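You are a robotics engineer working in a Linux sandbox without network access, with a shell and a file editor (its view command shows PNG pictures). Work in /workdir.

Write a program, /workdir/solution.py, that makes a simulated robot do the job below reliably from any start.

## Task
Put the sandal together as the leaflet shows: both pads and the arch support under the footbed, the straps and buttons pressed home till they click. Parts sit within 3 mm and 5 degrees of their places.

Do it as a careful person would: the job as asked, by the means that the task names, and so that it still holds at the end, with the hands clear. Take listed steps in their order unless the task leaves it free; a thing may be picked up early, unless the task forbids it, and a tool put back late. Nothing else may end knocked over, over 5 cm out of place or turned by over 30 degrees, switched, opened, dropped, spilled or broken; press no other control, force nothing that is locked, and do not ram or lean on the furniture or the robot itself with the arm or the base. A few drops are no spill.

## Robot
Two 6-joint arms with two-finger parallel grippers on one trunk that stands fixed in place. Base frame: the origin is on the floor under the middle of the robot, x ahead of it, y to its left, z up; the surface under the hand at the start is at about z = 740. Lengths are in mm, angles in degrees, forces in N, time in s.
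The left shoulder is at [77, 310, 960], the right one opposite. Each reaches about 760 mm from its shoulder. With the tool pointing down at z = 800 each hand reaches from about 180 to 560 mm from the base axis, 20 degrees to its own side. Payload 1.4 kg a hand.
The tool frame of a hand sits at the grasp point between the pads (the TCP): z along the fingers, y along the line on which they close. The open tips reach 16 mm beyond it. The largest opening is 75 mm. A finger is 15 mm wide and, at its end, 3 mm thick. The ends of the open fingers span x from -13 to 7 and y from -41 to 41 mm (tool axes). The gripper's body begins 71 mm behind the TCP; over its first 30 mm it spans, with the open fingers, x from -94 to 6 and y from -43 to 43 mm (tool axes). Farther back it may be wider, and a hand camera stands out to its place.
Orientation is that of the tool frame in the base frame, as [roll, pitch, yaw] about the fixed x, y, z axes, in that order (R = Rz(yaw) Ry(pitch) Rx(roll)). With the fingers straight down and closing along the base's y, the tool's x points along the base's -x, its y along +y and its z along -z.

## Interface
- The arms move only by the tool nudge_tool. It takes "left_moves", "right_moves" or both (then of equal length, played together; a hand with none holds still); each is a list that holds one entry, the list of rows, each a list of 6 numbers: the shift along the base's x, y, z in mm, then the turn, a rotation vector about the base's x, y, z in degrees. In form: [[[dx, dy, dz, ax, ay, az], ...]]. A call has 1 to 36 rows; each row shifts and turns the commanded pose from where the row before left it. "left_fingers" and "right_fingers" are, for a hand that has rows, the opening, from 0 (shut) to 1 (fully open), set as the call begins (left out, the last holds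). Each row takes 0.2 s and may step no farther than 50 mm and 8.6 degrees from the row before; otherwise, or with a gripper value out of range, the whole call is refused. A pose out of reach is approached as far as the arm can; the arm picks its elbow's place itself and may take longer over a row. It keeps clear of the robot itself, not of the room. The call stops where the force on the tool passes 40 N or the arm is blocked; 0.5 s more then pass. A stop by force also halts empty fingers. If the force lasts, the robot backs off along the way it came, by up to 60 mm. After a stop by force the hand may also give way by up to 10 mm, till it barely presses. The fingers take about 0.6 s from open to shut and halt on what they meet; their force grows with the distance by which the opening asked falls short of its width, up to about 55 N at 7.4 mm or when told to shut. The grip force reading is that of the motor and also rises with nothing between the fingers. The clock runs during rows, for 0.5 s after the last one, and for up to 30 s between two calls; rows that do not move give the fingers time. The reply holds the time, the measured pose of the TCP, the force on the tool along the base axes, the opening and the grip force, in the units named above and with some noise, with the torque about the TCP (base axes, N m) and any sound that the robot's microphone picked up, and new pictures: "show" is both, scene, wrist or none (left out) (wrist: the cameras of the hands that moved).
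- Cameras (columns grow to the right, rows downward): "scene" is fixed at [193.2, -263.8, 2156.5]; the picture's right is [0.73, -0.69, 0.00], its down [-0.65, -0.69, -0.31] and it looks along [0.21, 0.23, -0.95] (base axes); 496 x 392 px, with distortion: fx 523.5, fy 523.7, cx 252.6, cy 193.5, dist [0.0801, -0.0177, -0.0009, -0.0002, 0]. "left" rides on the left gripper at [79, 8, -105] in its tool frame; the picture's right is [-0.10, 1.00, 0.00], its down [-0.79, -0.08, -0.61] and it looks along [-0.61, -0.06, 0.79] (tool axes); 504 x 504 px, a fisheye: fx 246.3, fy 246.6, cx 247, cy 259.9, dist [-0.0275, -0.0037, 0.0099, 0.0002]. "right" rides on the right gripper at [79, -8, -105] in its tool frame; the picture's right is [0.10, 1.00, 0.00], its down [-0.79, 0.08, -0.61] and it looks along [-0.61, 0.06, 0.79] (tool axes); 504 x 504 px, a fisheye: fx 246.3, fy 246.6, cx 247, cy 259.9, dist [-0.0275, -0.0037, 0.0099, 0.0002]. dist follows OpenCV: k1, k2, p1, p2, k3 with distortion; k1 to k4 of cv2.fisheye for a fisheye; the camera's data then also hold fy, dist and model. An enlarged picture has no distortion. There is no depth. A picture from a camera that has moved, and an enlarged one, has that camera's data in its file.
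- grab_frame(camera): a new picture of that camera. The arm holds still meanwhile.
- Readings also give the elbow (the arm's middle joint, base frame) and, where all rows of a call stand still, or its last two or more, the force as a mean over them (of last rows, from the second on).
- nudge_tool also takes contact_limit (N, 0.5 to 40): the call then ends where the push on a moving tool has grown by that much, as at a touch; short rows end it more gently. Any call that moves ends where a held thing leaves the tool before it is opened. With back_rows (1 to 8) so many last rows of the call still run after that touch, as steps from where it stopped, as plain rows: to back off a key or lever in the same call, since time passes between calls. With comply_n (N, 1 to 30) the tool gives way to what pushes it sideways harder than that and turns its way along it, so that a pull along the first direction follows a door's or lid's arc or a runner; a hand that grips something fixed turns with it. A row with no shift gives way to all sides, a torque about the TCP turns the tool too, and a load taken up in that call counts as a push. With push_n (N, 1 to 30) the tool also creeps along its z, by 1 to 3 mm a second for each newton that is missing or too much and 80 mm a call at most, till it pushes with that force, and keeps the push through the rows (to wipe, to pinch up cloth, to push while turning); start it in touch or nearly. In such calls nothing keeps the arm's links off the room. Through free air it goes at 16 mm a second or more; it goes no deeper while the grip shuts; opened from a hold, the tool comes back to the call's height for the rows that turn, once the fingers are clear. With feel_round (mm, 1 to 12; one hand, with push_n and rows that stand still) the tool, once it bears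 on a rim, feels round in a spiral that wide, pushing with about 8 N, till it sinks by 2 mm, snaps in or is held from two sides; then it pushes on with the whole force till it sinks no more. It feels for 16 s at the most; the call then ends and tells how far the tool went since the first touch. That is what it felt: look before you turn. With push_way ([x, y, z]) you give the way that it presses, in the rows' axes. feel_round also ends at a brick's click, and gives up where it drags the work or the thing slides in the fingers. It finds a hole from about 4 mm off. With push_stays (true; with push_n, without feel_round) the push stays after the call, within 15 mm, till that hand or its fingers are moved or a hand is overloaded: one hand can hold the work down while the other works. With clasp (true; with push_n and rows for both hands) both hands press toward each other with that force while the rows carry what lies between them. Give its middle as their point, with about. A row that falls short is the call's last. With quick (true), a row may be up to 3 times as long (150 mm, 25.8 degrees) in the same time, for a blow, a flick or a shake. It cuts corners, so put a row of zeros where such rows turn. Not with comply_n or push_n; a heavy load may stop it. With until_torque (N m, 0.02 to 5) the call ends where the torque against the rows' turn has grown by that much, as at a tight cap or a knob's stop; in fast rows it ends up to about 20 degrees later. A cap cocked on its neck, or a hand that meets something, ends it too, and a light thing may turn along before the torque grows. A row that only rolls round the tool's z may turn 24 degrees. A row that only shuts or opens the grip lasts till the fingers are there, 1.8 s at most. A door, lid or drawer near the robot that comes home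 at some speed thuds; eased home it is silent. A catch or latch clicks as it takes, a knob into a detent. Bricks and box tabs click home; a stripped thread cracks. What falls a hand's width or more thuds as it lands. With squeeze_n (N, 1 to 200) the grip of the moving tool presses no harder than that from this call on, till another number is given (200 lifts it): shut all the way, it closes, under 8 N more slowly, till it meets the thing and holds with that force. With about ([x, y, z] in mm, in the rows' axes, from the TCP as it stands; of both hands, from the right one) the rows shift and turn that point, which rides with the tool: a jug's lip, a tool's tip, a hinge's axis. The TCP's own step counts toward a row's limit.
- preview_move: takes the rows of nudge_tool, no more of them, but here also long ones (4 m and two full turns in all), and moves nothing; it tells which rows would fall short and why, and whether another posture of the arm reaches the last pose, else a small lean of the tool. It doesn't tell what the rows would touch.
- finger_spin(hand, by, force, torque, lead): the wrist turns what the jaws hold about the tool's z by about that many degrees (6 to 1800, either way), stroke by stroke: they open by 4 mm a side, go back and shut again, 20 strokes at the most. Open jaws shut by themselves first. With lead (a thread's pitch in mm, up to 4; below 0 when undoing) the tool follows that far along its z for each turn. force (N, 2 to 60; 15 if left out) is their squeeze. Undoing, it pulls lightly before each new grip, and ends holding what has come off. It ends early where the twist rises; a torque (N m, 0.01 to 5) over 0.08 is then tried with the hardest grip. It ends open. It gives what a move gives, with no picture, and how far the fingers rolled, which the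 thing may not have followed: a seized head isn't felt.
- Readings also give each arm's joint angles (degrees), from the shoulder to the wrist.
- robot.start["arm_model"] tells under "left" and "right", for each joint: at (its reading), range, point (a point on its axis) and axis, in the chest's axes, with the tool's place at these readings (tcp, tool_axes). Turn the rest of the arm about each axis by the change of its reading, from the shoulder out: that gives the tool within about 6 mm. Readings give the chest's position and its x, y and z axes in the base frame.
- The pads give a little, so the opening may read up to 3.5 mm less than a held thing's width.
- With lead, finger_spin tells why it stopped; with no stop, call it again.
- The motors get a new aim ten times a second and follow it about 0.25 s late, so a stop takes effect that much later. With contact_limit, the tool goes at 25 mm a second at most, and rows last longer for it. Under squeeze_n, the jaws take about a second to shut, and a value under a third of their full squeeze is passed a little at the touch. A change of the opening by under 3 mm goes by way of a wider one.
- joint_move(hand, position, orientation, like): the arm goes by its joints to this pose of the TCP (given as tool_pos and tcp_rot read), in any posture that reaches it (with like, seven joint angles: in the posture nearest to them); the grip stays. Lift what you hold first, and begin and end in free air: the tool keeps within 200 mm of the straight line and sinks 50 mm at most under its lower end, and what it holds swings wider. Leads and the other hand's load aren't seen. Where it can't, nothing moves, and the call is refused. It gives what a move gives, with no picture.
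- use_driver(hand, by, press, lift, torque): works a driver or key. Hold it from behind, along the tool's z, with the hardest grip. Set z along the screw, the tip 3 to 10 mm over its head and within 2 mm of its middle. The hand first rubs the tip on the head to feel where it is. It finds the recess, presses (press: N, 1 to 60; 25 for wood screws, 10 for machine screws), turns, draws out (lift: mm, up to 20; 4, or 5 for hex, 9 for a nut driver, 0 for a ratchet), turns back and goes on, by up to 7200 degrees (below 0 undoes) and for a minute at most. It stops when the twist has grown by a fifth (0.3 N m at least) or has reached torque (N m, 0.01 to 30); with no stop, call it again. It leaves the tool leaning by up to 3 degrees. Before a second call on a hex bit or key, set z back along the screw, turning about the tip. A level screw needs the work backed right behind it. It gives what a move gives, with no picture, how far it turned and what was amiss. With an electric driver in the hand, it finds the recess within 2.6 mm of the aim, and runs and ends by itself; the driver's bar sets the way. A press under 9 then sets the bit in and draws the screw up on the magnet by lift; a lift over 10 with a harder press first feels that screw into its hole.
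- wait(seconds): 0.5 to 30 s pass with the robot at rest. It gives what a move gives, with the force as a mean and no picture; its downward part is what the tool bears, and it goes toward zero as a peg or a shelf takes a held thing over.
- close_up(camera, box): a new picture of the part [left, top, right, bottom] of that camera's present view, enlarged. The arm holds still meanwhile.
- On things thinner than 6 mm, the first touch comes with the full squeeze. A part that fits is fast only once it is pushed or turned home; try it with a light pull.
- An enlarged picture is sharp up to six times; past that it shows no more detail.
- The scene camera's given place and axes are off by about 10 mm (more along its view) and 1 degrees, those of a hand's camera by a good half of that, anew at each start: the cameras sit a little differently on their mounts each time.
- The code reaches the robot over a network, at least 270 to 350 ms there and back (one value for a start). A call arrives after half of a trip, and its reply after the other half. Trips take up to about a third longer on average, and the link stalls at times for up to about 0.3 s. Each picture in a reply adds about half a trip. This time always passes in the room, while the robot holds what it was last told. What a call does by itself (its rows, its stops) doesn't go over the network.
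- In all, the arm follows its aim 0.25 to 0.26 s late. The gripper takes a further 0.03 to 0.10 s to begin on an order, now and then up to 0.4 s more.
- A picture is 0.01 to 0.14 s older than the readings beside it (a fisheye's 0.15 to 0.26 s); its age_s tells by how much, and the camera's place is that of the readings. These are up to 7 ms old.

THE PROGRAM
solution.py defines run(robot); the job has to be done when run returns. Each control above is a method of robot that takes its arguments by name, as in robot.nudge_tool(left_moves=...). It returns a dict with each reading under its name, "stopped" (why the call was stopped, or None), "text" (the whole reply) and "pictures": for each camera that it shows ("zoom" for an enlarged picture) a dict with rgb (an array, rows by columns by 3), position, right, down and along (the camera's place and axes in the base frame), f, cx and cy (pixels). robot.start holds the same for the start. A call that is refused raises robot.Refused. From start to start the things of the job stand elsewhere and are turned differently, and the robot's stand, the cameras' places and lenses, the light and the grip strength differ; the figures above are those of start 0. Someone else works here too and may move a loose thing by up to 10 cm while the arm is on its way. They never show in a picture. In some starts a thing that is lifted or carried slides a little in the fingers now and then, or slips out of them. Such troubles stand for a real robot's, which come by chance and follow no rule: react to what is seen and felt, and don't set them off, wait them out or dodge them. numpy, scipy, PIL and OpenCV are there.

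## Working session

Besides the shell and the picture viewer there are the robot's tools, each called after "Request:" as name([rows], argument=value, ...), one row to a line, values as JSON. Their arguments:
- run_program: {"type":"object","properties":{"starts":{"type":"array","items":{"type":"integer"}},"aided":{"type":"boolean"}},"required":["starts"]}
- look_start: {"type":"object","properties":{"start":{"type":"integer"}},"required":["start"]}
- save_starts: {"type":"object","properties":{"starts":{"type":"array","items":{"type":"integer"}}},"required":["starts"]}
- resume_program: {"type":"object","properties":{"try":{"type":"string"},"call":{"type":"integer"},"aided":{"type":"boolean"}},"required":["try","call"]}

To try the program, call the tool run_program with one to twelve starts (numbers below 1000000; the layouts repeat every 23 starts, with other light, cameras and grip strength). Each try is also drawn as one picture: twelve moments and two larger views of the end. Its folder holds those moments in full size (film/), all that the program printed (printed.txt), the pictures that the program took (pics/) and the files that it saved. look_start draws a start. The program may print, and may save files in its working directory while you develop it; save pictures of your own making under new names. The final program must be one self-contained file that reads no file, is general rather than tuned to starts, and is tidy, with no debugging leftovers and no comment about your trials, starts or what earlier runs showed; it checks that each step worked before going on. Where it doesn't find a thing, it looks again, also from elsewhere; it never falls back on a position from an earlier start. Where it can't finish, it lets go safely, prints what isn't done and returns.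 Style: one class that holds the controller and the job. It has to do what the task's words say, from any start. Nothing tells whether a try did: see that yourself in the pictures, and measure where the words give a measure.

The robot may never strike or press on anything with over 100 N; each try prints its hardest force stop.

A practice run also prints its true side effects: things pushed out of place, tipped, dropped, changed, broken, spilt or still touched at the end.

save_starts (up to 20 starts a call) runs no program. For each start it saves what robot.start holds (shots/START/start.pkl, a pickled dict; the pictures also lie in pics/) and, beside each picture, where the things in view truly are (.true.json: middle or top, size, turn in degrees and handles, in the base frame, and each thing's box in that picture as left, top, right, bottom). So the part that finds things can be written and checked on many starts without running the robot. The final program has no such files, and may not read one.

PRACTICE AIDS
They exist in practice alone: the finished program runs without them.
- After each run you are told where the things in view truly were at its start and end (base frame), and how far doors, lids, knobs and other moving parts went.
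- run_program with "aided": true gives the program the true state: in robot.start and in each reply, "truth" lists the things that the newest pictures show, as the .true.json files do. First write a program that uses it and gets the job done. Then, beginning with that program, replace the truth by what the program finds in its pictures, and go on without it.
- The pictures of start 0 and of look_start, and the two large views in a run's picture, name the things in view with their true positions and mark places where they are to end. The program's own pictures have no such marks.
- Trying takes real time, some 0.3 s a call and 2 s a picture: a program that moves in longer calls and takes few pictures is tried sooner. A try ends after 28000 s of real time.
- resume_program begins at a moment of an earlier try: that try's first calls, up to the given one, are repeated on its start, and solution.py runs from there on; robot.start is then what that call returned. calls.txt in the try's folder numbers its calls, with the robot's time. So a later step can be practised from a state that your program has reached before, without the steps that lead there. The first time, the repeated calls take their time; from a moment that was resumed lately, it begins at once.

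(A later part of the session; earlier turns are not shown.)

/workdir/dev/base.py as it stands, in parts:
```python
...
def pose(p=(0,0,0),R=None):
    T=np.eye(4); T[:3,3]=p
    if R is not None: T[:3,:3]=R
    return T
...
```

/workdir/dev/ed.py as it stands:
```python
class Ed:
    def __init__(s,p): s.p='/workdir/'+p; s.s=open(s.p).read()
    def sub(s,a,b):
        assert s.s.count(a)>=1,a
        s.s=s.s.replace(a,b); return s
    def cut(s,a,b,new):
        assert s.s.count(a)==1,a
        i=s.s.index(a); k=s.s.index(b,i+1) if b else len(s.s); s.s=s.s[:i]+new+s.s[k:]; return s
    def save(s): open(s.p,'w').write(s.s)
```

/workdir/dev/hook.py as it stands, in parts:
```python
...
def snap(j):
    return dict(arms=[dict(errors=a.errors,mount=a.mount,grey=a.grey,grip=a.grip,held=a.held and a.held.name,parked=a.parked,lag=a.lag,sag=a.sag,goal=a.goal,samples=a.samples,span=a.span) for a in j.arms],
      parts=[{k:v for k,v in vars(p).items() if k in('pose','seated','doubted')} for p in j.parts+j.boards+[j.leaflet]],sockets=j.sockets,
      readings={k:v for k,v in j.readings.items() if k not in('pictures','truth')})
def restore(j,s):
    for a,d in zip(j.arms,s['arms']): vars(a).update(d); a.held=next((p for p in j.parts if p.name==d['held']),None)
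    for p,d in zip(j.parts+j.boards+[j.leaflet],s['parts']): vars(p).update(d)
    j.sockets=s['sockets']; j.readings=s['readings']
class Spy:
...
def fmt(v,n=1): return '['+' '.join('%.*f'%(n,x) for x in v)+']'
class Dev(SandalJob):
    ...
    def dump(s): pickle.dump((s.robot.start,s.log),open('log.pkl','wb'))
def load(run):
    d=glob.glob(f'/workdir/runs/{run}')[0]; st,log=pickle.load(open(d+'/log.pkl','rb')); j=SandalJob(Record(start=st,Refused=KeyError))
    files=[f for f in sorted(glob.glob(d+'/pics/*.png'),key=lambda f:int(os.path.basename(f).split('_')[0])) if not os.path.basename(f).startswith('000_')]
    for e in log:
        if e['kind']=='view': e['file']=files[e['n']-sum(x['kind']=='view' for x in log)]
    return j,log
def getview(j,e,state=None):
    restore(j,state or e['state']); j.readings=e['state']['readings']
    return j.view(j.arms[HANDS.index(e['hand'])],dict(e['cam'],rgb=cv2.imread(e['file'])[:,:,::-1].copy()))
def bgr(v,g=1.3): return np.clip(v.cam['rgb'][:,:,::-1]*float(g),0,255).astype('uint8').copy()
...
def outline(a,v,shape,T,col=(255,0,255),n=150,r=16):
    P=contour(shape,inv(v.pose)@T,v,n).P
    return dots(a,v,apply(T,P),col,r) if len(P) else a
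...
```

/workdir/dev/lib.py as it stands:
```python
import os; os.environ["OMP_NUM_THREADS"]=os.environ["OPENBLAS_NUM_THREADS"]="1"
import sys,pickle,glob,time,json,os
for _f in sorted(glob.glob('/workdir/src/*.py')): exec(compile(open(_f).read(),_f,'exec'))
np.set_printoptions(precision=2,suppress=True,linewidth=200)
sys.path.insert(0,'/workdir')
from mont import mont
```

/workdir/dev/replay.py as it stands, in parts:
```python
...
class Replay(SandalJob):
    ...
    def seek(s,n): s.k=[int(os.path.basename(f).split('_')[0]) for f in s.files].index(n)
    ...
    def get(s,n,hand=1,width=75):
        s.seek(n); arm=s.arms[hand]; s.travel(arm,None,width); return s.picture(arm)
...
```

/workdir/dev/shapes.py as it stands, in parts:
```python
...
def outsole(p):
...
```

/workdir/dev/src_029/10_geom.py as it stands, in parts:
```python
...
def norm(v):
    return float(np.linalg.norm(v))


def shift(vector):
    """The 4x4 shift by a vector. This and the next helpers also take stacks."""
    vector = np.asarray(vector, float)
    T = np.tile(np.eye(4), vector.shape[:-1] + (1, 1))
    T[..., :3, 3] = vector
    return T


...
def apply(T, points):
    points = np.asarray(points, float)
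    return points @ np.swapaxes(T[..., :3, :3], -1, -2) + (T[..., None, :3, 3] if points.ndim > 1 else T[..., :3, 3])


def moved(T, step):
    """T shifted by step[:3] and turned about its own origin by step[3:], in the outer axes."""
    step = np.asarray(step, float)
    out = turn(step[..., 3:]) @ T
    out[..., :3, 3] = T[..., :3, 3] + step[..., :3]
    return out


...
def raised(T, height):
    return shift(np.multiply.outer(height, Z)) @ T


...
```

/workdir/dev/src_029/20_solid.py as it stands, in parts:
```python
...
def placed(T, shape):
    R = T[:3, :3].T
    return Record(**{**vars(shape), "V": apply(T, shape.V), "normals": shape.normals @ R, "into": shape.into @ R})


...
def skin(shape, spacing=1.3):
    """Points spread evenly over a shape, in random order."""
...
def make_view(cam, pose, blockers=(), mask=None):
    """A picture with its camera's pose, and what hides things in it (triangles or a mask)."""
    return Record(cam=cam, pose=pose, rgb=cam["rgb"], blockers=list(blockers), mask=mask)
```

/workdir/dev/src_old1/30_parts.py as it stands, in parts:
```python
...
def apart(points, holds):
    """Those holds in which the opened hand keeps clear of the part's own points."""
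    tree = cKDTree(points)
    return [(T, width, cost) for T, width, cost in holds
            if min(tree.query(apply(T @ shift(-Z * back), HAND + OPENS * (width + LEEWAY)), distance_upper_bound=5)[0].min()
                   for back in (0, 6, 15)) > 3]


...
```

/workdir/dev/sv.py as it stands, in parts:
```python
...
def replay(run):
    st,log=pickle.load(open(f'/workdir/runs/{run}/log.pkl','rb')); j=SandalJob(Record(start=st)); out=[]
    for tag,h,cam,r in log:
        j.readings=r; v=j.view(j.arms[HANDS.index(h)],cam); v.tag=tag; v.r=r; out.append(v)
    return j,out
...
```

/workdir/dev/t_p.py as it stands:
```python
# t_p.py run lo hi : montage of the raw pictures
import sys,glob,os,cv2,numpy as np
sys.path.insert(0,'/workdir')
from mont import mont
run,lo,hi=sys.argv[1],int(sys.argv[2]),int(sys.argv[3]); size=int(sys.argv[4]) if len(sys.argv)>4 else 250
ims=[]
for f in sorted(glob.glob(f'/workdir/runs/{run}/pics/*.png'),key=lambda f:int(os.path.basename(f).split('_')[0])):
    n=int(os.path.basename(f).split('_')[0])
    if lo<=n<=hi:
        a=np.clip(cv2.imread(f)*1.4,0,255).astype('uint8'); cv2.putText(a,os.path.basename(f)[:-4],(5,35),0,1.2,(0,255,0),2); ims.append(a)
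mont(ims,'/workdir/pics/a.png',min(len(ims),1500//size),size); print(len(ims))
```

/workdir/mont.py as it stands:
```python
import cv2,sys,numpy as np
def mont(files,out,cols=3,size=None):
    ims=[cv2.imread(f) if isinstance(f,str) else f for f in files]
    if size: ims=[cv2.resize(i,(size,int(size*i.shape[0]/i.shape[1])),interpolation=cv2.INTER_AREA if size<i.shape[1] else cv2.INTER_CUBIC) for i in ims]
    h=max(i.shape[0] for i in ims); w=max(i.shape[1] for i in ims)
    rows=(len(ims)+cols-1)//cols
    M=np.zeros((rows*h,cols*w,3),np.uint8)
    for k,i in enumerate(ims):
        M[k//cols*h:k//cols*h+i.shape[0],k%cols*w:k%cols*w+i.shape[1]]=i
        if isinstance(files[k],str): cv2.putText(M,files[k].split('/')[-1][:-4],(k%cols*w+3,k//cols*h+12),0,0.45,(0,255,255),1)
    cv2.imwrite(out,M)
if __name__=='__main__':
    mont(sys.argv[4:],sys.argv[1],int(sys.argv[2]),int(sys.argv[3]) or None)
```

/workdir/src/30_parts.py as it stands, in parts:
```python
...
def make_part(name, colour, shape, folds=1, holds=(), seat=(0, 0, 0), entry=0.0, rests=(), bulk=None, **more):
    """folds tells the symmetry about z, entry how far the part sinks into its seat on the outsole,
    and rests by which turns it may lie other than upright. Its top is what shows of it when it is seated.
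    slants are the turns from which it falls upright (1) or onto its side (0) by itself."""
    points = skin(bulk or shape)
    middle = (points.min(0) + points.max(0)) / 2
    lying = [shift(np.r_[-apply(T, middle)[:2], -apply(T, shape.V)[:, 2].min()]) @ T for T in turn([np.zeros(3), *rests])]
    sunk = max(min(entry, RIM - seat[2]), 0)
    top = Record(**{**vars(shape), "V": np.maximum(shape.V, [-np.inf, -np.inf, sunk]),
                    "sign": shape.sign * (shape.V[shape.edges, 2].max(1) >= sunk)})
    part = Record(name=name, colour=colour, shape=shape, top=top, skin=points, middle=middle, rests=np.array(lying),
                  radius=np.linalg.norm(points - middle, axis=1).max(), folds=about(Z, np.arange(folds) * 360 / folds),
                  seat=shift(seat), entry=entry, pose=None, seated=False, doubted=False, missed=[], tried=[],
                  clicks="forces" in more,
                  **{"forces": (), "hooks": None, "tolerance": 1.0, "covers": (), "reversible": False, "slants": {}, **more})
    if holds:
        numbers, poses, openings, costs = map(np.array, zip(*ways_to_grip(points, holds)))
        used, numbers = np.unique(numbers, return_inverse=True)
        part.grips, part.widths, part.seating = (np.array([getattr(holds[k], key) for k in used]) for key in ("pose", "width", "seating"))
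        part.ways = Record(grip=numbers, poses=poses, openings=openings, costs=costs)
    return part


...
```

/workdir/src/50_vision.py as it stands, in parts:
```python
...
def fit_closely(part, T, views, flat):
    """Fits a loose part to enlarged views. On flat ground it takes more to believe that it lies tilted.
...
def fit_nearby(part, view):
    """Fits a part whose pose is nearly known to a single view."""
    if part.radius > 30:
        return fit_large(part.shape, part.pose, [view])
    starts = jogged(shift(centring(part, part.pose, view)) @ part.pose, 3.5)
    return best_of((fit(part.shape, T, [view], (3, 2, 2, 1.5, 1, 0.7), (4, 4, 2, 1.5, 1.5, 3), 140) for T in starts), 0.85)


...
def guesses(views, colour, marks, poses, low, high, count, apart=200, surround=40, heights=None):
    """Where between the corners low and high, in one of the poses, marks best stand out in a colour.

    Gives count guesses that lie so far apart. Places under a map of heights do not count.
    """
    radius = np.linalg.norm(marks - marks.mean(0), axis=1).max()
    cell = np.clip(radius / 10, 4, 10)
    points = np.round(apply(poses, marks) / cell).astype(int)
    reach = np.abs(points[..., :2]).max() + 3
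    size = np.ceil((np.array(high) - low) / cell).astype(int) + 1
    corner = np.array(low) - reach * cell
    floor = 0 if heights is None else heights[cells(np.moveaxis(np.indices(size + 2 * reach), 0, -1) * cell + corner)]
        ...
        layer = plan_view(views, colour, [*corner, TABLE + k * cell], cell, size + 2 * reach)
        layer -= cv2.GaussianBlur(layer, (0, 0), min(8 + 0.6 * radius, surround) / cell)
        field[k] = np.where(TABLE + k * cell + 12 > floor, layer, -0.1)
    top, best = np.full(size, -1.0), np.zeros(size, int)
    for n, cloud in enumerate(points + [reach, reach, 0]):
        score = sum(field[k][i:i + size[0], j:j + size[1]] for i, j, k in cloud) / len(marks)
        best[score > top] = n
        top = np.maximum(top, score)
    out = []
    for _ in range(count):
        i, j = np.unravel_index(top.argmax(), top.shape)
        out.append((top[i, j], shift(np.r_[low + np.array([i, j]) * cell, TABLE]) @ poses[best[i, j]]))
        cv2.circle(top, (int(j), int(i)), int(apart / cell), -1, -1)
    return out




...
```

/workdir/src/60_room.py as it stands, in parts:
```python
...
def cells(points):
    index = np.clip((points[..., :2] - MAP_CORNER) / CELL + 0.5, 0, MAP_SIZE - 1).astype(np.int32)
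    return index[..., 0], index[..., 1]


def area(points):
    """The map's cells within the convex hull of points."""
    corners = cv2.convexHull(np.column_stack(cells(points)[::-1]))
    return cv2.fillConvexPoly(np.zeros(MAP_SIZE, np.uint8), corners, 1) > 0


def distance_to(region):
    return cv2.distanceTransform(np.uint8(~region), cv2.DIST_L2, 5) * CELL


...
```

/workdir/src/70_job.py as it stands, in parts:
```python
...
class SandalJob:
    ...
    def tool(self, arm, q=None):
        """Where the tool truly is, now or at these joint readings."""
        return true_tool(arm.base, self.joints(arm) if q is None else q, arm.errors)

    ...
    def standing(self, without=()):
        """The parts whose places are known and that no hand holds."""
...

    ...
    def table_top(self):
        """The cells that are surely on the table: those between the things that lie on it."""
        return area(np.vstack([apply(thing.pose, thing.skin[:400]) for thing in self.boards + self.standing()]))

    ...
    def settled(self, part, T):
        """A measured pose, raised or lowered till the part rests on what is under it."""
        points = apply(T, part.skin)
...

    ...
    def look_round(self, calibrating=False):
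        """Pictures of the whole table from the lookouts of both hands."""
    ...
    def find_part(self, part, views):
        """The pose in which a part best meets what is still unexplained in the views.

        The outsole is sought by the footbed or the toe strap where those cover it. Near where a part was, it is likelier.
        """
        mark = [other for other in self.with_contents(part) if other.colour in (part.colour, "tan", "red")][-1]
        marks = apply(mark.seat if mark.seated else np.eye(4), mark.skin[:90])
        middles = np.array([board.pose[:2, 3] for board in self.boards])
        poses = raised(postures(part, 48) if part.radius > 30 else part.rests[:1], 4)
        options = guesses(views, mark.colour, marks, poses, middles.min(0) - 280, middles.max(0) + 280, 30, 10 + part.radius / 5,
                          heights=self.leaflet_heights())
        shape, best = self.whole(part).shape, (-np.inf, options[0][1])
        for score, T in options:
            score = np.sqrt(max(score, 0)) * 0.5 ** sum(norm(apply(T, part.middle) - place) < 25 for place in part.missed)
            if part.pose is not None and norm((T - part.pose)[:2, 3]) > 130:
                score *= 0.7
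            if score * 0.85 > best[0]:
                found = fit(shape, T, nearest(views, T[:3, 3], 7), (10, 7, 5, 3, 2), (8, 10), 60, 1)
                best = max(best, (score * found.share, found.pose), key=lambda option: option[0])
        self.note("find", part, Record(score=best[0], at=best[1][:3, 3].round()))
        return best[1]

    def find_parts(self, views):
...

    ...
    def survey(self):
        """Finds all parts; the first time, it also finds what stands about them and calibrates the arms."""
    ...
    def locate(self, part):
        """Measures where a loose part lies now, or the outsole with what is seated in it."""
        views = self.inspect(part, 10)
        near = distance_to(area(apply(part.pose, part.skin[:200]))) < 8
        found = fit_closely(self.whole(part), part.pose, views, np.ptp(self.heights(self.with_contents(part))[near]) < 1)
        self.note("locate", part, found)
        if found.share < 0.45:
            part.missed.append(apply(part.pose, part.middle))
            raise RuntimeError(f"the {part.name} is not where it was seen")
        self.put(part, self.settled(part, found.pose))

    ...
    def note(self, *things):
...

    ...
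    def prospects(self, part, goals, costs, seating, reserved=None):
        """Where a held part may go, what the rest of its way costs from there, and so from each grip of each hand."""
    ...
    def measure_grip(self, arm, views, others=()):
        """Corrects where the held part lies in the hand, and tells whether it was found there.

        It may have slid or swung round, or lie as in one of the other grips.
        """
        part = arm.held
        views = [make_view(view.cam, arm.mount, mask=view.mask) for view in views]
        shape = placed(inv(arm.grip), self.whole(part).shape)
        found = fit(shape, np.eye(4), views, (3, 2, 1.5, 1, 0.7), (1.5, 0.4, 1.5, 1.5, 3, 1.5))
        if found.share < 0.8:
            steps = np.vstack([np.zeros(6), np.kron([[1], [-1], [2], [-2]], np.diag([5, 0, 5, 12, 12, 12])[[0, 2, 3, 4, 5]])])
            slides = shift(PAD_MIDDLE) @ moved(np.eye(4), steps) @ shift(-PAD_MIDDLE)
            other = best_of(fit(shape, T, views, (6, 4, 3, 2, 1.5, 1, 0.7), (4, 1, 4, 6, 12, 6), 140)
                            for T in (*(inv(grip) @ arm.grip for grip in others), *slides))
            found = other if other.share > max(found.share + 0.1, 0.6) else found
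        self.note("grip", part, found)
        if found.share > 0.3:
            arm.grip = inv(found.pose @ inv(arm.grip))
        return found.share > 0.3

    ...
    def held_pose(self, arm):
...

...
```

```bash
cd /workdir; cat > /tmp/a.py <<'E'
exec(open('/workdir/dev/hook.py').read())
seen={}
for d in sorted(glob.glob('/workdir/runs/0[23]*/log.pkl'))[::-1]:
    s=int(d.split('start')[-1].split('/')[0])%23
    if s in seen: continue
    try:
        j,log=load(d.split('/')[-2]); e=[x for x in log if x['kind']=='survey'][0]; restore(j,e['state'])
    except Exception as x: continue
    D=distance_to(area(np.vstack([apply(b.pose,b.shape.V) for b in j.boards])))
    seen[s]=sorted([(int(D[cells(apply(p.pose,p.middle))]),int(D[cells(apply(p.pose,p.skin[:200]))].max()),p.name[:4]) for p in j.parts])[-2:]
for s in sorted(seen): print(s,seen[s])
E
python /tmp/a.py
```

```text
0 [(0, 8, 'heel'), (28, 42, 'toe ')]
1 [(6, 45, 'inst'), (36, 46, 'butt')]
2 [(36, 78, 'toe '), (48, 64, 'heel')]
3 [(34, 54, 'ball'), (102, 206, 'foot')]
4 [(0, 66, 'outs'), (8, 30, 'ball')]
5 [(62, 78, 'heel'), (143, 206, 'midd')]
6 [(18, 30, 'arch'), (90, 147, 'inst')]
7 [(58, 74, 'heel'), (80, 101, 'ball')]
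8 [(20, 30, 'butt'), (34, 46, 'inst')]
9 [(38, 68, 'inst'), (102, 122, 'ball')]
10 [(0, 52, 'toe '), (6, 46, 'inst')]
11 [(2, 32, 'arch'), (4, 42, 'toe ')]
12 [(5, 38, 'arch'), (12, 26, 'inst')]
13 [(18, 34, 'toe '), (28, 66, 'inst')]
14 [(24, 34, 'butt'), (43, 59, 'inst')]
15 [(0, 30, 'inst'), (18, 28, 'butt')]
18 [(12, 54, 'inst'), (84, 100, 'heel')]
19 [(26, 36, 'butt'), (32, 44, 'inst')]
20 [(10, 22, 'arch'), (28, 52, 'midd')]
22 [(2, 12, 'butt'), (34, 44, 'butt')]
```

```bash
cd /workdir; cat > /tmp/e.py <<'E'
exec(open('/workdir/dev/ed.py').read())
e=Ed('src/50_vision.py')
e.sub('''    Gives count guesses that lie so far apart. Places''','''    Gives count guesses that lie at least so far apart, and not too many close together. Places''')
e.cut('''    out = []
    for _ in range(count):
        i, j = np.unravel_index(top.argmax(), top.shape)''','    return out','''    out, appeal, places = [], top, np.moveaxis(np.indices(size), 0, -1) * cell + low
    for _ in range(count):
        at = np.unravel_index(appeal.argmax(), size)
        out.append((top[at], shift([*places[at], TABLE]) @ poses[best[at]]))
        distance = np.linalg.norm(places - places[at], axis=-1)
        appeal = np.where(distance < apart, -1, np.where(distance < 3 * apart, 0.85, 1) * appeal)
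''')
e.save()
e=Ed('src/70_job.py')
e.sub('''        """The cells that are surely on the table: those between the things that lie on it."""
        return area(np.vstack([apply(thing.pose, thing.skin[:400]) for thing in self.boards + self.standing()]))''',
'''        """The cells that are surely on the table: those between the things that were clearly seen on it."""
        things = self.boards + [part for part in self.standing() if part.clear]
        return area(np.vstack([apply(thing.pose, thing.skin[:400]) for thing in things]))''')
e.sub('''        self.note("find", part, Record(score=best[0], at=best[1][:3, 3].round()))
''','''        self.note("find", part, Record(score=best[0], at=best[1][:3, 3].round()))
        part.clear = best[0] > 0.3
''')
e.sub('''        if found.share < 0.45:
            part.missed.append''','''        part.clear = found.share > 0.45
        if not part.clear:
            part.missed.append''')
e.save()
e=Ed('src/30_parts.py')
e.sub('pose=None, seated=False,','pose=None, clear=False, seated=False,')
e.save()
e=Ed('dev/hook.py')
e.sub("('pose','seated','doubted')","('pose','seated','doubted','clear')")
e.sub("vars(p).update(d)\n    j.sockets","vars(p).update({'clear':True,**d})\n    j.sockets")
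e.save()
E
python /tmp/e.py; python /tmp/a.py >/dev/null; cat > /tmp/b.py <<'E'
exec(open('/workdir/dev/replay.py').read())
j=Replay('030_start303'); j.survey()
for p in j.steps[:5]: p.seated=True
j.steps[5].pose=None
j.seek(314); t=time.time(); views=j.look_round(); j.find_parts(views); print(time.time()-t)
E
python /tmp/b.py | tail -6;  (timeout 550 python dev/t_bench.py middle,arch,outs,toe,heel '029*' > o1.txt 2>&1 &) ; timeout 550 python dev/t_bench.py middle,arch,outs,foot,inst '031*' '024*21[69]' > o2.txt 2>&1; sleep 20; cat o1.txt o2.txt
```

```text
outsole 0.38 [326. -63. 741.]
middle strap 0.40 [ 288. -522.  761.]
instep strap 0.61 [ 256. -229.  739.]
button of the middle strap 0.49 [ 416. -494.  748.]
button of the instep strap 0.38 [ 283. -547.  747.]
7.3231041431427
029_start253 #359 outsole d 4 was 4 score 0.36 0.9s
029_start253 #453 outsole d 4 was 4 score 0.36 1.2s
029_start253 #501 outsole d 7 was 7 score 0.34 1.2s
arch support 11 bad 1 score [0.41 0.49 0.57] time 1.2
heel pad 11 bad 1 score [0.53 0.55 0.59] time 0.5
middle strap 22 bad 3 score [0.45 0.54 0.57] time 0.8
outsole 30 bad 4 score [0.36 0.37 0.41] time 0.8
toe strap 22 bad 3 score [0.61 0.63 0.65] time 0.8
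024_start216 #40 middle strap d 6 was 6 score 0.31 3.3s
024_start216 #103 middle strap d 7 was 7 score 0.33 1.3s
024_start216 #267 footbed d 3 was 3 score 0.35 0.7s
024_start216 #267 middle strap d 5 was 5 score 0.32 1.2s
024_start219 #94 outsole d 3 was 3 score 0.35 1.0s
024_start219 #148 outsole d 3 was 3 score 0.35 0.7s
024_start219 #516 outsole d 4 was 4 score 0.34 2.4s
024_start219 #559 middle strap d 5 was 5 score 0.20 2.7s
arch support 17 bad 1 score [0.51 0.54 0.6 ] time 0.9
footbed 20 bad 2 score [0.48 0.52 0.54] time 0.5
instep strap 22 bad 2 score [0.52 0.56 0.6 ] time 0.8
middle strap 21 bad 2 score [0.31 0.39 0.45] time 1.1
outsole 23 bad 2 score [0.35 0.37 0.41] time 0.8
```

```bash
cd /workdir; cat > /tmp/b.py <<'E'
exec(open('/workdir/dev/replay.py').read())
j=Replay('030_start303'); j.survey(); m=j.steps[5]; mp=m.pose
for p in j.steps[:5]: p.seated=True
j.seek(314); views=j.look_round(); j.find_parts(views)
V=[j.get(289),j.get(291)]; f=fit_closely(m,mp,V,True); m.pose=j.settled(m,f.pose); print('locate',f.share)
pickle.dump(snap(j),open('/tmp/s303.pkl','wb'))
goals=raised(j.outsole.pose@m.seat,m.entry)[None]; plan=j.prospects(m,goals,np.zeros(1),m.seating)
arm=j.arms[1]; v=j.get(294,1,20); f=fit_nearby(m,v); print('pregrasp',f.share,fmt(gap(f.pose,m.pose)))
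ims=[outline(bgr(v),v,m.shape,f.pose,r=25)]
v=j.get(300,1,7); T=j.tool(arm); seen=inv(f.pose)@raised(T,-35)
W=(m.folds[None]@m.ways.poses[:,None]); d=np.linalg.norm(gap(W,seen)*[.3,.3,.3,1,1,1],axis=-1); k,fold=np.unravel_index(d.argmin(),d.shape)
print('way',k,fold,d.min(),fmt(gap(W[k,fold],seen)),'cost',plan.picks[1,k,fold],plan.picks.min(),m.ways.costs[k],m.widths[m.ways.grip[k]])
arm.held=m; arm.grip=W[k,fold]
for n in (300,303,307):
    v=j.get(n,1,7); g0=arm.grip=W[k,fold]; a=outline(bgr(v),v,m.shape,j.held_pose(arm),r=25)
    j.note=lambda kind,p,f: print(n,f.share,fmt(gap(f.pose,np.eye(4))))
    j.measure_grip(arm,[v]); outline(a,v,m.shape,j.held_pose(arm),(0,255,255),r=20); ims.append(a)
pickle.dump((snap(j),W[k,fold]),open('/tmp/s303b.pkl','wb'))
mont(ims,'/workdir/pics/a.png',4,380)
E
python /tmp/b.py | tail -7
```

```text
button of the instep strap 0.38 [ 283. -547.  747.]
locate 0.9072085879106547
pregrasp 0.8722538045267807 [-1.5 -1.7 -1.1 -0.2 -0.1 0.3]
way 642 1 1.2537414138180447 [0.0 3.3 -0.1 0.7 0.3 0.2] cost 20.71228247031528 20.71228247031528 1.3672023631288635 8.307207115532819
300 0.772911921775753 [6.3 -1.3 2.2 -4.1 -18.9 -8.1]
303 0.17642203026921635 [1.3 -0.0 0.5 -0.1 4.3 0.7]
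307 0.108954217781749 [1.1 -0.1 0.2 -0.3 -0.9 -0.3]
```

View /workdir/pics/a.png

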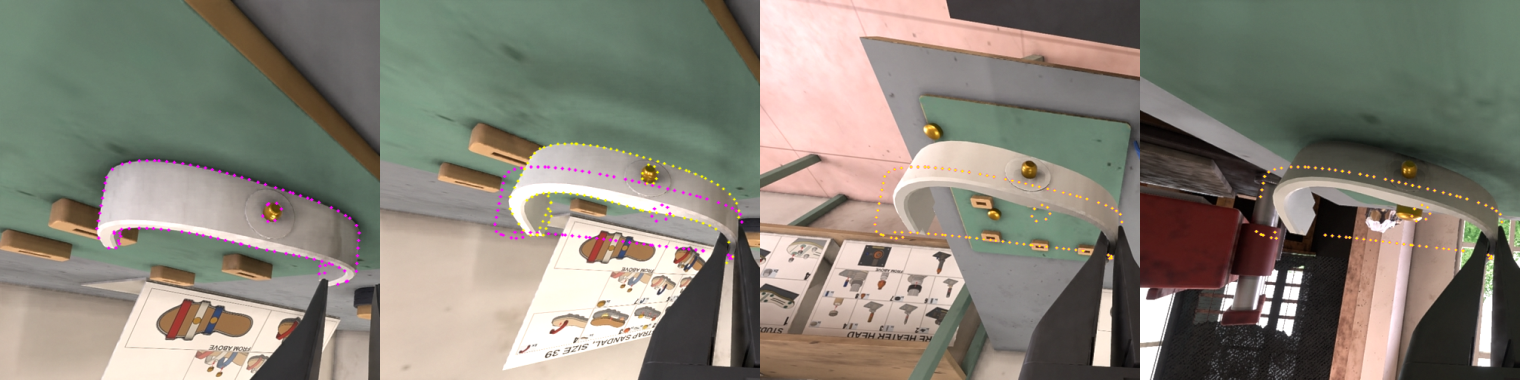

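```bash
cd /workdir; cat runs/0{28,29,31}_*/notes.txt | awk '/ closed /{w=$5; getline; if ($3=="grip" && w<12) print w, $0}' | cut -c1-80 | sed 's/merit.*//' | awk '{gsub(/[\[\]]/,""); a=sqrt($8*$8+$9*$9+$10*$10); split($11,s,"="); if (a>6 || s[2]<0.75) print $0, a; n++} END {print n}'; cat dev/t_hand.py | head -30
```

```text
5.7 #488 toe  grip 0.2 -0.3 0.6 1.0 -2.5 0.9 share=0.06 2.83901
8.4 #310 inst grip 0.8 -2.8 0.5 -7.9 -8.1 -8.5 share=0.86 14.1517
9.6 #382 inst grip -0.6 0.0 -1.3 1.6 1.1 -3.1 share=0.15 3.65787
6.3 #365 toe  grip -2.7 -0.8 0.9 -5.0 0.2 -4.0 share=0.83 6.40625
6.4 #454 toe  grip 0.3 -1.0 -0.3 -5.1 -0.1 -3.6 share=0.78 6.2434
8.9 #358 midd grip -0.2 0.0 -1.1 0.2 2.4 -0.2 share=0.63  2.41661
23
exec(open('/workdir/dev/hook.py').read())
def grabs(run,name=''):
    """yields lists of grip events, one list for each pick"""
    j,log=load(run); cur=None
    sur=[e for e in log if e['kind']=='survey'][0]; restore(j,sur['state']); W=gauge(j,truth(int(run.split('start')[1])))
    out=[]
    for i,e in enumerate(log):
        if e['kind']=='pregrasp': pre=e
        if e['kind']=='closed' and e['part'].startswith(name):
            restore(j,e['state']); arm=next(a for a in j.arms if not a.parked)
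            cur=Record(run=run,reached=inv(pre['found']['pose'])@j.tool(arm),width=j.width(arm),events=[],j=j,W=W,name=e['part']); out.append(cur)
        if e['kind']=='grip' and e['part'].startswith(name):
            vs=[x for x in log[:i] if x['kind']=='view']; vs=vs[-2:] if 'aim' in vs[-1]['by'] and e['part']!='footbed' else vs[-1:]
            tr=next(x for x in log if x['kind']=='call' and x['call']==e['call'])['reply'].get('truth') or []
            cur.events.append((e,vs,tr))
    return [c for c in out if c.events]
def compare(c,part,P,tr):
    key='button' if 'button' in part.name else part.name[:4]
    m=apply(inv(c.W)@P,part.middle); tr=[t for t in tr if key in t['name'] and 'board' not in t['name']]
    if not tr: return None
    t=min(tr,key=lambda t:norm(m-t['centre'])); P=inv(c.W)@P; per=360/len(part.folds)
    return np.r_[m-t['centre'],0 if per<20 else (heading(P[:3,0])-t['yaw']+per/2)%per-per/2,angle(P[:3,2],Z),t['tilt']]
def bench(name,globs,show=None,quiet=False):
    ims=[]; rows=[]
    for d in sorted(sum((glob.glob('/workdir/runs/'+r) for r in globs),[])):
        if not os.path.exists(d+'/log.pkl'): continue
        for c in grabs(os.path.basename(d),name):
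            j=c.j; grip=None
            for n,(e,vs,tr) in enumerate(c.events[:3]):
                views=[getview(j,x,e['state']) for x in vs]; j.readings=e['state']['readings']; arm=views[0].arm; part=arm.held
```

```bash
cd /workdir; cat > /tmp/b.py <<'E'
exec(open('/workdir/dev/replay.py').read())
j=Replay('030_start303'); s,g0=pickle.load(open('/tmp/s303b.pkl','rb')); restore(j,s); arm=j.arms[1]; m=j.steps[5]
steps0 = np.vstack([np.zeros(6), np.kron([[1], [-1], [2], [-2]], np.diag([5, 0, 5, 12, 12, 12])[[0, 2, 3, 4, 5]])])
steps1=np.random.default_rng(0).normal(size=(60,6))*[4,0.5,4,8,16,8]
for n in (300,303,307):
  v=j.get(n,1,7); views=[make_view(v.cam,arm.mount,mask=v.mask)]
  for free in (0,1):
    shape=placed(inv(g0),m.shape)
    if free: shape.sign=np.where(shape.sign!=0,2,0)
    for steps in steps0,steps1:
        t=time.time(); slides = shift(PAD_MIDDLE) @ moved(np.eye(4), steps) @ shift(-PAD_MIDDLE)
        F=sorted((fit(shape, T, views, (6, 4, 3, 2, 1.5, 1, 0.7), (4, 1, 4, 6, 12, 6), 140) for T in slides),key=lambda f:-f.share)
        good=[norm(gap(f.pose,np.eye(4))[3:]-[-4,-19,-8])<6 for f in F]
        print(n,free,len(steps),'best %.2f'%F[0].share,fmt(gap(F[0].pose,np.eye(4))),'good',sum(good),'best wrong %.2f'%max(f.share for f,g in zip(F,good) if not g),'%.1fs'%(time.time()-t))
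E
python /tmp/b.py | tail -12
```

```text
300 0 21 best 0.77 [6.3 -1.3 2.2 -4.1 -18.9 -8.1] good 2 best wrong 0.38 0.5s
300 0 60 best 0.79 [6.1 -1.7 2.9 -3.9 -18.8 -8.1] good 9 best wrong 0.41 1.5s
300 1 21 best 0.39 [-5.6 0.1 -9.5 -2.3 -10.0 -3.3] good 0 best wrong 0.39 0.5s
300 1 60 best 0.90 [6.4 -1.6 2.4 -4.2 -18.9 -8.2] good 6 best wrong 0.41 1.7s
303 0 21 best 0.32 [5.1 -1.0 3.2 1.7 -21.4 -5.1] good 0 best wrong 0.32 0.6s
303 0 60 best 0.78 [7.2 -1.2 1.9 -5.5 -22.1 -8.6] good 11 best wrong 0.43 1.6s
303 1 21 best 0.41 [6.2 -0.1 1.0 4.8 -25.7 -7.4] good 0 best wrong 0.41 0.6s
303 1 60 best 0.88 [6.8 -1.6 2.6 -5.2 -21.9 -8.6] good 7 best wrong 0.54 1.5s
307 0 21 best 0.43 [-8.8 0.2 -1.9 -1.6 -7.2 0.6] good 0 best wrong 0.43 0.5s
307 0 60 best 0.60 [6.4 -1.9 3.1 -5.1 -22.2 -8.4] good 6 best wrong 0.58 1.4s
307 1 21 best 0.43 [-7.9 -0.0 -0.9 -1.0 -5.0 0.9] good 0 best wrong 0.43 0.5s
307 1 60 best 0.77 [6.5 -1.6 3.0 -4.9 -21.9 -8.4] good 7 best wrong 0.49 1.4s
```

```bash
cd /workdir; sed -n 30,60p dev/t_hand.py; cat > /tmp/e.py <<'E'
exec(open('/workdir/dev/ed.py').read())
e=Ed('src/70_job.py')
e.sub('''            steps = np.vstack([np.zeros(6), np.kron([[1], [-1], [2], [-2]], np.diag([5, 0, 5, 12, 12, 12])[[0, 2, 3, 4, 5]])])
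            slides = shift(PAD_MIDDLE) @ moved(np.eye(4), steps) @ shift(-PAD_MIDDLE)
''','''            steps = np.random.default_rng(0).normal(size=(70, 6)) * [4, 0.5, 4, 8, 16, 8] * np.linspace(0, 1, 70)[:, None] ** 0.3
            slides = shift(PAD_MIDDLE) @ moved(np.eye(4), steps) @ shift(-PAD_MIDDLE)
''')
e.save()
E
python /tmp/e.py
cat > dev/t_grip.py <<'E'
# t_grip.py globs : redo every logged in-hand fit whose share was below 0.8, show those that change
exec(open('/workdir/dev/hook.py').read())
n=0
for g in sys.argv[1:]:
  for d in sorted(glob.glob(f'/workdir/runs/{g}/log.pkl')):
    run=d.split('/')[-2]; j,log=load(run)
    for i,e in enumerate(log):
        if e['kind']=='grip' and (e['found']['share']<0.8 or norm(gap(e['found']['pose'],np.eye(4)))>5):
            vs=[x for x in log[:i] if x['kind']=='view']; vs=vs[-2:] if 'aim' in vs[-1]['by'] and e['part']!='footbed' else vs[-1:]
            views=[getview(j,x,e['state']) for x in vs]; j.readings=e['state']['readings']; arm=views[0].arm; rec={}
            j.note=lambda k,p,f: rec.update(vars(f)); j.measure_grip(arm,views); n+=1
            if norm(gap(rec['pose'],e['found']['pose']))>1.5: print(run,e['call'],e['part'][:14],'was %.2f'%e['found']['share'],fmt(gap(e['found']['pose'],np.eye(4))),'now %.2f'%rec['share'],fmt(gap(rec['pose'],np.eye(4))),flush=True)
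print(n)
E
(timeout 550 python dev/t_grip.py '029*' '028*' > o1.txt 2>&1 &) ; timeout 550 python dev/t_grip.py '031*' '024*' > o2.txt 2>&1; sleep 30; cat o1.txt o2.txt
```

```text
                views=[getview(j,x,e['state']) for x in vs]; j.readings=e['state']['readings']; arm=views[0].arm; part=arm.held
                old=j.tool(arm)@e['found']['pose']@inv(arm.grip)
                if grip is not None: arm.grip=grip
                R=[]; j.note=lambda k,p,f:R.append(f); g0=arm.grip
                try: j.measure_grip(arm,views,[c.reached,moved(c.reached,gap(arm.grip,c.reached)/2)] if n==0 else ())
                except RuntimeError: pass
                grip=arm.grip; a,b=compare(c,part,old,tr),compare(c,part,j.held_pose(arm),tr)
                if b is not None: rows.append(np.r_[b,R[-1].share])
                if not quiet: print(c.run[-3:],'#%d'%e['call'],'w%.1f'%c.width,'old %.2f'%e['found']['share'],a is not None and fmt(a,0),'new %.2f'%R[-1].share,b is not None and fmt(b,0),'step',fmt(gap(inv(grip)@g0,np.eye(4)),0))
                if show and show(c,e,R[-1],b):
                    v=views[-1]; im=bgr(v,1.3); outline(im,v,part.shape,j.held_pose(arm),n=100,r=22); cv2.putText(im,'%s #%d %.2f'%(c.run[-3:],e['call'],R[-1].share),(5,25),0,.8,(0,255,0),2); ims.append(im)
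    if ims: mont(ims[:12],'/workdir/pics/a.png',4,380)
    return np.array(rows)
if __name__=='__main__':
    bench(sys.argv[1],sys.argv[2:],lambda c,e,f,b:f.share<0.7 or b is not None and abs(b[4]-b[5])>4)
029_start257 371 button of the  was 0.72 [0.2 0.0 -0.4 0.1 0.7 -0.1] now 0.86 [-0.1 0.1 -1.1 1.3 5.7 0.3]
029_start263 182 ball pad was 0.93 [3.2 -1.7 -1.5 -3.4 -5.5 1.2] now 0.94 [2.4 -1.0 -1.7 -1.2 -3.3 -0.9]
029_start271 447 button of the  was 0.96 [0.5 4.0 -0.2 14.4 -1.9 2.1] now 0.95 [0.7 3.3 0.1 11.7 -4.4 7.9]
029_start273 65 heel pad was 0.96 [8.3 -0.5 1.2 -2.2 -24.3 -0.5] now 0.96 [8.3 -0.5 1.3 -1.0 -24.7 -5.9]
029_start273 76 heel pad was 0.90 [-7.2 0.2 1.1 1.6 23.3 1.1] now 0.91 [-7.0 -0.4 0.9 0.6 22.9 5.9]
029_start273 404 button of the  was 0.97 [0.5 1.7 -0.6 5.0 -2.0 5.3] now 0.95 [0.5 1.5 -0.4 3.4 -2.4 6.7]
028_start230 488 toe strap was 0.06 [0.2 -0.3 0.6 1.0 -2.5 0.9] now 0.95 [8.6 -1.3 5.4 -12.6 -0.6 18.0]
028_start230 492 toe strap was 0.09 [0.4 -0.3 0.5 0.6 -2.3 1.4] now 0.96 [8.5 -1.3 5.5 -12.8 -0.6 18.0]
028_start230 496 toe strap was 0.09 [0.5 -0.3 0.7 0.6 -2.8 1.3] now 0.96 [8.6 -1.3 5.5 -12.7 -0.6 18.0]
028_start230 500 toe strap was 0.08 [0.3 -0.4 0.3 0.6 -2.0 1.3] now 0.95 [8.7 -1.3 5.3 -12.6 -0.6 18.0]
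028_start230 504 toe strap was 0.08 [0.4 -0.3 0.5 0.6 -2.4 1.3] now 0.96 [8.5 -1.3 5.5 -12.7 -0.6 18.0]
028_start230 508 toe strap was 0.09 [0.4 -0.3 0.5 0.6 -2.4 1.3] now 0.96 [8.6 -1.3 5.5 -12.7 -0.6 18.0]
028_start230 512 toe strap was 0.09 [0.4 -0.3 0.6 0.6 -2.6 1.3] now 0.96 [8.6 -1.3 5.5 -12.7 -0.6 18.0]
028_start230 516 toe strap was 0.08 [0.4 -0.3 0.6 0.7 -2.4 1.3] now 0.96 [8.6 -1.3 5.5 -12.7 -0.6 18.0]
028_start230 520 toe strap was 0.09 [0.5 -0.3 0.5 0.6 -2.5 1.4] now 0.96 [8.6 -1.3 5.5 -12.7 -0.6 18.0]
028_start230 524 toe strap was 0.08 [0.4 -0.4 0.5 0.7 -2.4 1.3] now 0.96 [8.6 -1.3 5.5 -12.7 -0.6 18.0]
028_start231 382 instep strap was 0.15 [-0.6 0.0 -1.3 1.6 1.1 -3.1] now 0.70 [-1.0 -3.8 0.6 -12.8 -0.6 -11.9]
028_start231 386 instep strap was 0.16 [4.6 0.2 -2.9 -2.9 -1.3 -0.9] now 0.73 [-1.3 -3.8 0.5 -12.3 -1.1 -12.3]
028_start231 390 instep strap was 0.17 [4.7 0.1 -2.8 -2.8 -1.2 -1.0] now 0.76 [-1.4 -3.8 0.6 -12.2 -1.2 -12.4]
028_start231 394 instep strap was 0.13 [2.2 0.1 0.7 -2.1 -2.0 -0.3] now 0.74 [-1.3 -3.7 0.4 -12.0 -1.3 -12.4]
028_start231 398 instep strap was 0.12 [2.8 0.0 0.1 -2.0 -1.9 -0.3] now 0.75 [-1.2 -3.7 0.4 -11.9 -1.4 -12.4]
028_start231 402 instep strap was 0.05 [-0.4 -0.2 -0.5 -0.8 0.9 -0.5] now 0.78 [-1.2 -3.8 0.4 -11.9 -1.4 -12.4]
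028_start231 406 instep strap was 0.07 [-0.3 -0.2 -0.3 0.0 0.1 -0.9] now 0.78 [-1.2 -3.7 0.4 -11.8 -1.6 -12.4]
028_start231 410 instep strap was 0.06 [-0.5 -0.2 -0.6 0.1 0.3 -1.0] now 0.77 [-1.2 -3.8 0.3 -11.7 -1.7 -12.4]
028_start231 414 instep strap was 0.06 [-0.6 -0.2 -0.6 -0.2 0.4 -0.9] now 0.78 [-1.3 -3.7 0.5 -11.8 -1.8 -12.5]
028_start234 130 heel pad was 0.82 [-0.1 3.0 6.9 -8.9 -8.6 0.8] now 0.88 [-0.5 2.4 1.5 -12.6 0.2 5.6]
028_start234 150 heel pad was 0.92 [0.3 3.2 -0.0 -9.8 -2.1 -1.6] now 0.91 [-0.5 3.4 -0.0 -9.1 2.1 0.9]
028_start234 170 heel pad was 0.84 [3.2 3.1 0.5 -7.8 -2.9 1.7] now 0.87 [0.2 1.1 1.5 -14.9 11.6 9.2]
028_start234 210 heel pad was 0.82 [-3.5 2.8 0.8 -10.2 4.0 3.7] now 0.87 [-1.8 2.8 -0.2 -5.3 -3.0 13.5]
028_start234 269 heel pad was 0.80 [-0.1 4.4 0.3 -2.4 -0.2 0.8] now 0.81 [-0.2 4.7 0.4 -1.6 -0.5 -1.6]
46
```

```bash
cd /workdir; sed -i 's/other.share > max(found.share + 0.1, 0.6)/other.share > max(found.share + 0.15, 0.6)/' src/70_job.py; cat > dev/t_k.py <<'E'
# t_k.py run t0 t1 : calls and picture names of an unlogged run between two times
import glob,os,sys
d='/workdir/runs/'+sys.argv[1]
calls=[l.split() for l in open(d+'/calls.txt')]
fs=iter([f for f in sorted(glob.glob(d+'/pics/*.png'),key=lambda f:int(os.path.basename(f).split('_')[0])) if not os.path.basename(f).startswith('000')])
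o=[]
for c in calls:
    f=os.path.basename(next(fs))[:-4] if c[3] in('grab_frame','close_up') else None
    if float(sys.argv[2])<=float(c[1])<=float(sys.argv[3]): o.append(f'{c[0]}@{float(c[1]):.0f}'+(f'[{f}]' if f else ''))
print(' '.join(o))
E
python dev/t_k.py 030_start306 830 1000
```

```text
343@831 344@833 345@835 346@836 347@838 348@840 349@846 350@846[396_zoom] 351@854 352@854[398_zoom] 353@863 354@864 355@865[401_zoom] 356@872 357@872[403_zoom] 358@880 359@881 360@882[406_zoom] 361@883 362@885 363@887 364@888 365@890 366@890[412_zoom] 367@895 368@896 369@896[416_right] 370@897[417_zoom] 371@899 372@899[419_right] 373@900[420_zoom] 374@905 375@906 376@909 377@909[424_right] 378@910[425_zoom] 379@915 380@916 381@916[428_right] 382@917[429_zoom] 383@920 384@921 385@924 386@924[433_right] 387@924[434_zoom] 388@930 389@932 390@934 391@935 392@937 393@939 394@939[441_right] 395@940[442_zoom] 396@944 397@946 398@947 399@949 400@950[448_right] 401@950[449_zoom] 402@955 403@957 404@959 405@961 406@964 407@965 408@965[456_right] 409@966[457_zoom] 410@970 411@972 412@974 413@974[461_right] 414@975[462_zoom] 415@980 416@982 417@984 418@986 419@989 420@990 421@999
```

```bash
cd /workdir; python dev/t_p.py 030_start306 412 462 300
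```

```text
19
```

View /workdir/pics/a.png

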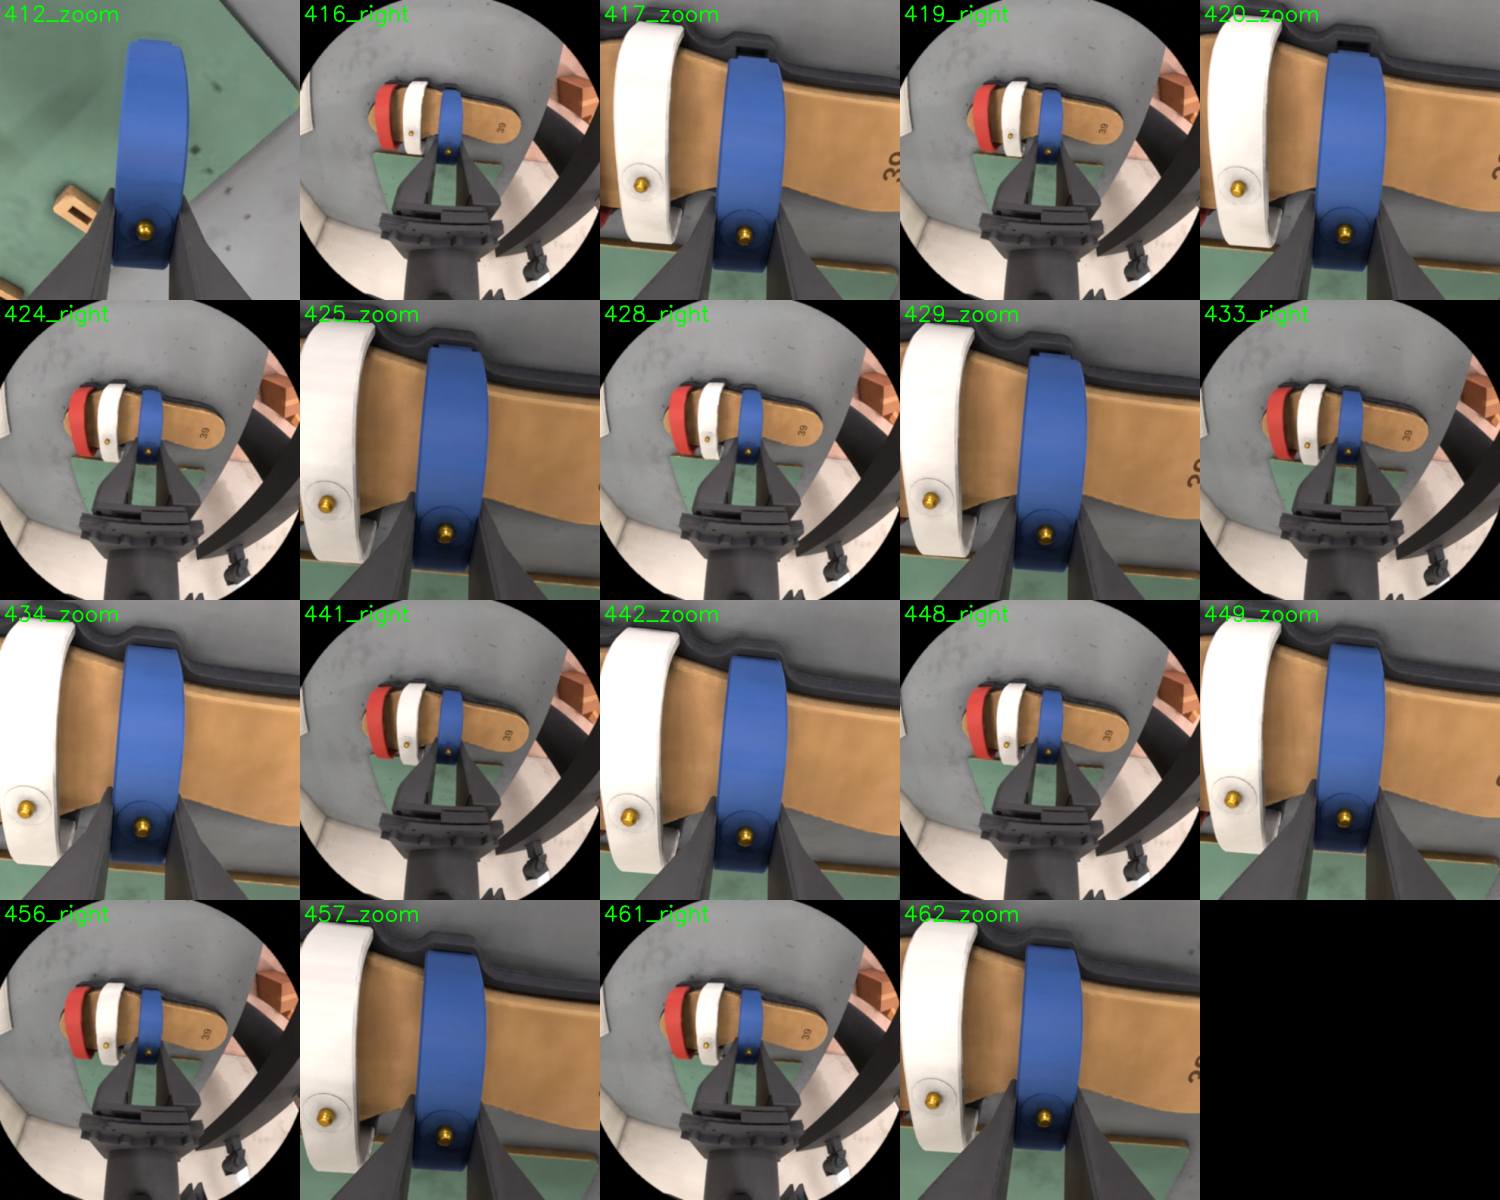

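```bash
cd /workdir; cat > /tmp/a.py <<'E'
exec(open('/workdir/dev/hook.py').read())
from collections import Counter
C=Counter()
for d in sorted(glob.glob('/workdir/runs/0[23]*/log.pkl')):
    st,log=pickle.load(open(d,'rb'))
    for e in log:
        if e['kind']=='call' and (e['reply'].get('heard') or 'heard' in e['reply'].get('text','')):
            C[(e['name'],e['by'][-3] if e['name']=='nudge_tool' else '',e['by'][-2],str(e['reply'].get('heard'))[:70])]+=1
for k,v in C.most_common(): print(v,k)
e=[e for e in log if e['kind']=='call' and e['name']=='close_up'][-1]; print(e['reply'].keys(),e['reply']['text'][:300])
E
python /tmp/a.py; cat dev/x_pull.py | head -30; sed -n 383,394p runs/030_start306/calls.txt
```

```text
103 ('nudge_tool', 'seat', 'press', 'snap')
16 ('nudge_tool', 'press_home', 'press', 'snap')
15 ('nudge_tool', 'press', 'nudge', 'snap')
2 ('nudge_tool', 'click_home', 'press', 'snap')
1 ('nudge_tool', 'drive', 'nudge', 'thud')
1 ('nudge_tool', 'withdraw', 'set_fingers', 'thud')
1 ('nudge_tool', 'seat', 'press', 'snap, pop')
1 ('nudge_tool', 'follow_route', 'drive', 'pop')
1 ('nudge_tool', 'follow_route', 'drive', 'thud, thud, thud')
dict_keys(['stopped', 'text', '3.58 times; it has an f, cx and cy of its own', 'truth']) 3.58 times; it has an f, cx and cy of its own
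exec(open('/workdir/dev/hook.py').read())
def run(robot):
    _,log=load('024_start219'); st=pickle.load(open('/workdir/runs/024_start219/log.pkl','rb'))[0]
    robot.start=st; j=Dev(robot)
    i,e=next((i,e) for i,e in enumerate(log) if e['kind']=='hooked'); restore(j,e['state']); arm=next(a for a in j.arms if not a.parked)
    P=[x for x in log[:i] if x['kind']=='pregrasp'][-1]['found']['pose']; way=unit(e['found']['way']); T0=j.tool(arm)
    def show(d):
        r=robot.close_up(camera=arm.hand,box=[150,150,350,350]); T=inv(P)@j.tool(arm)
        print(d,fmt(apply(T,(0,0,16))),j.readings[arm.hand+'_force'],[(t['centre'],t['yaw'],t['tilt']) for t in r['truth'] if 'outsole' in t['name']])
    j.glide(arm,raised(T0,8),4)
    T1=shift(apply(P,(3,-8,5.5+3+3))-apply(T0,(0,0,16)))@T0
    j.close_in(arm,raised(T1,8)); j.close_in(arm,T1); show('over')
    j.press(arm,5,6); show('pressed')
    for d in range(6):
        before=j.joints(arm); j.nudge(arm,np.tile(np.r_[way*5,0,0,0],(3,1)),push_n=5,push_way=[0,0,-1]); show(15*d+15)
383 919.9 s nudge_tool
384 921.3 s nudge_tool
385 923.6 s nudge_tool
386 923.9 s grab_frame
387 924.5 s close_up
388 929.6 s nudge_tool
389 931.7 s nudge_tool
390 933.7 s nudge_tool
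391 935.4 s nudge_tool
392 937.4 s nudge_tool
393 938.9 s nudge_tool
394 939.3 s grab_frame
```

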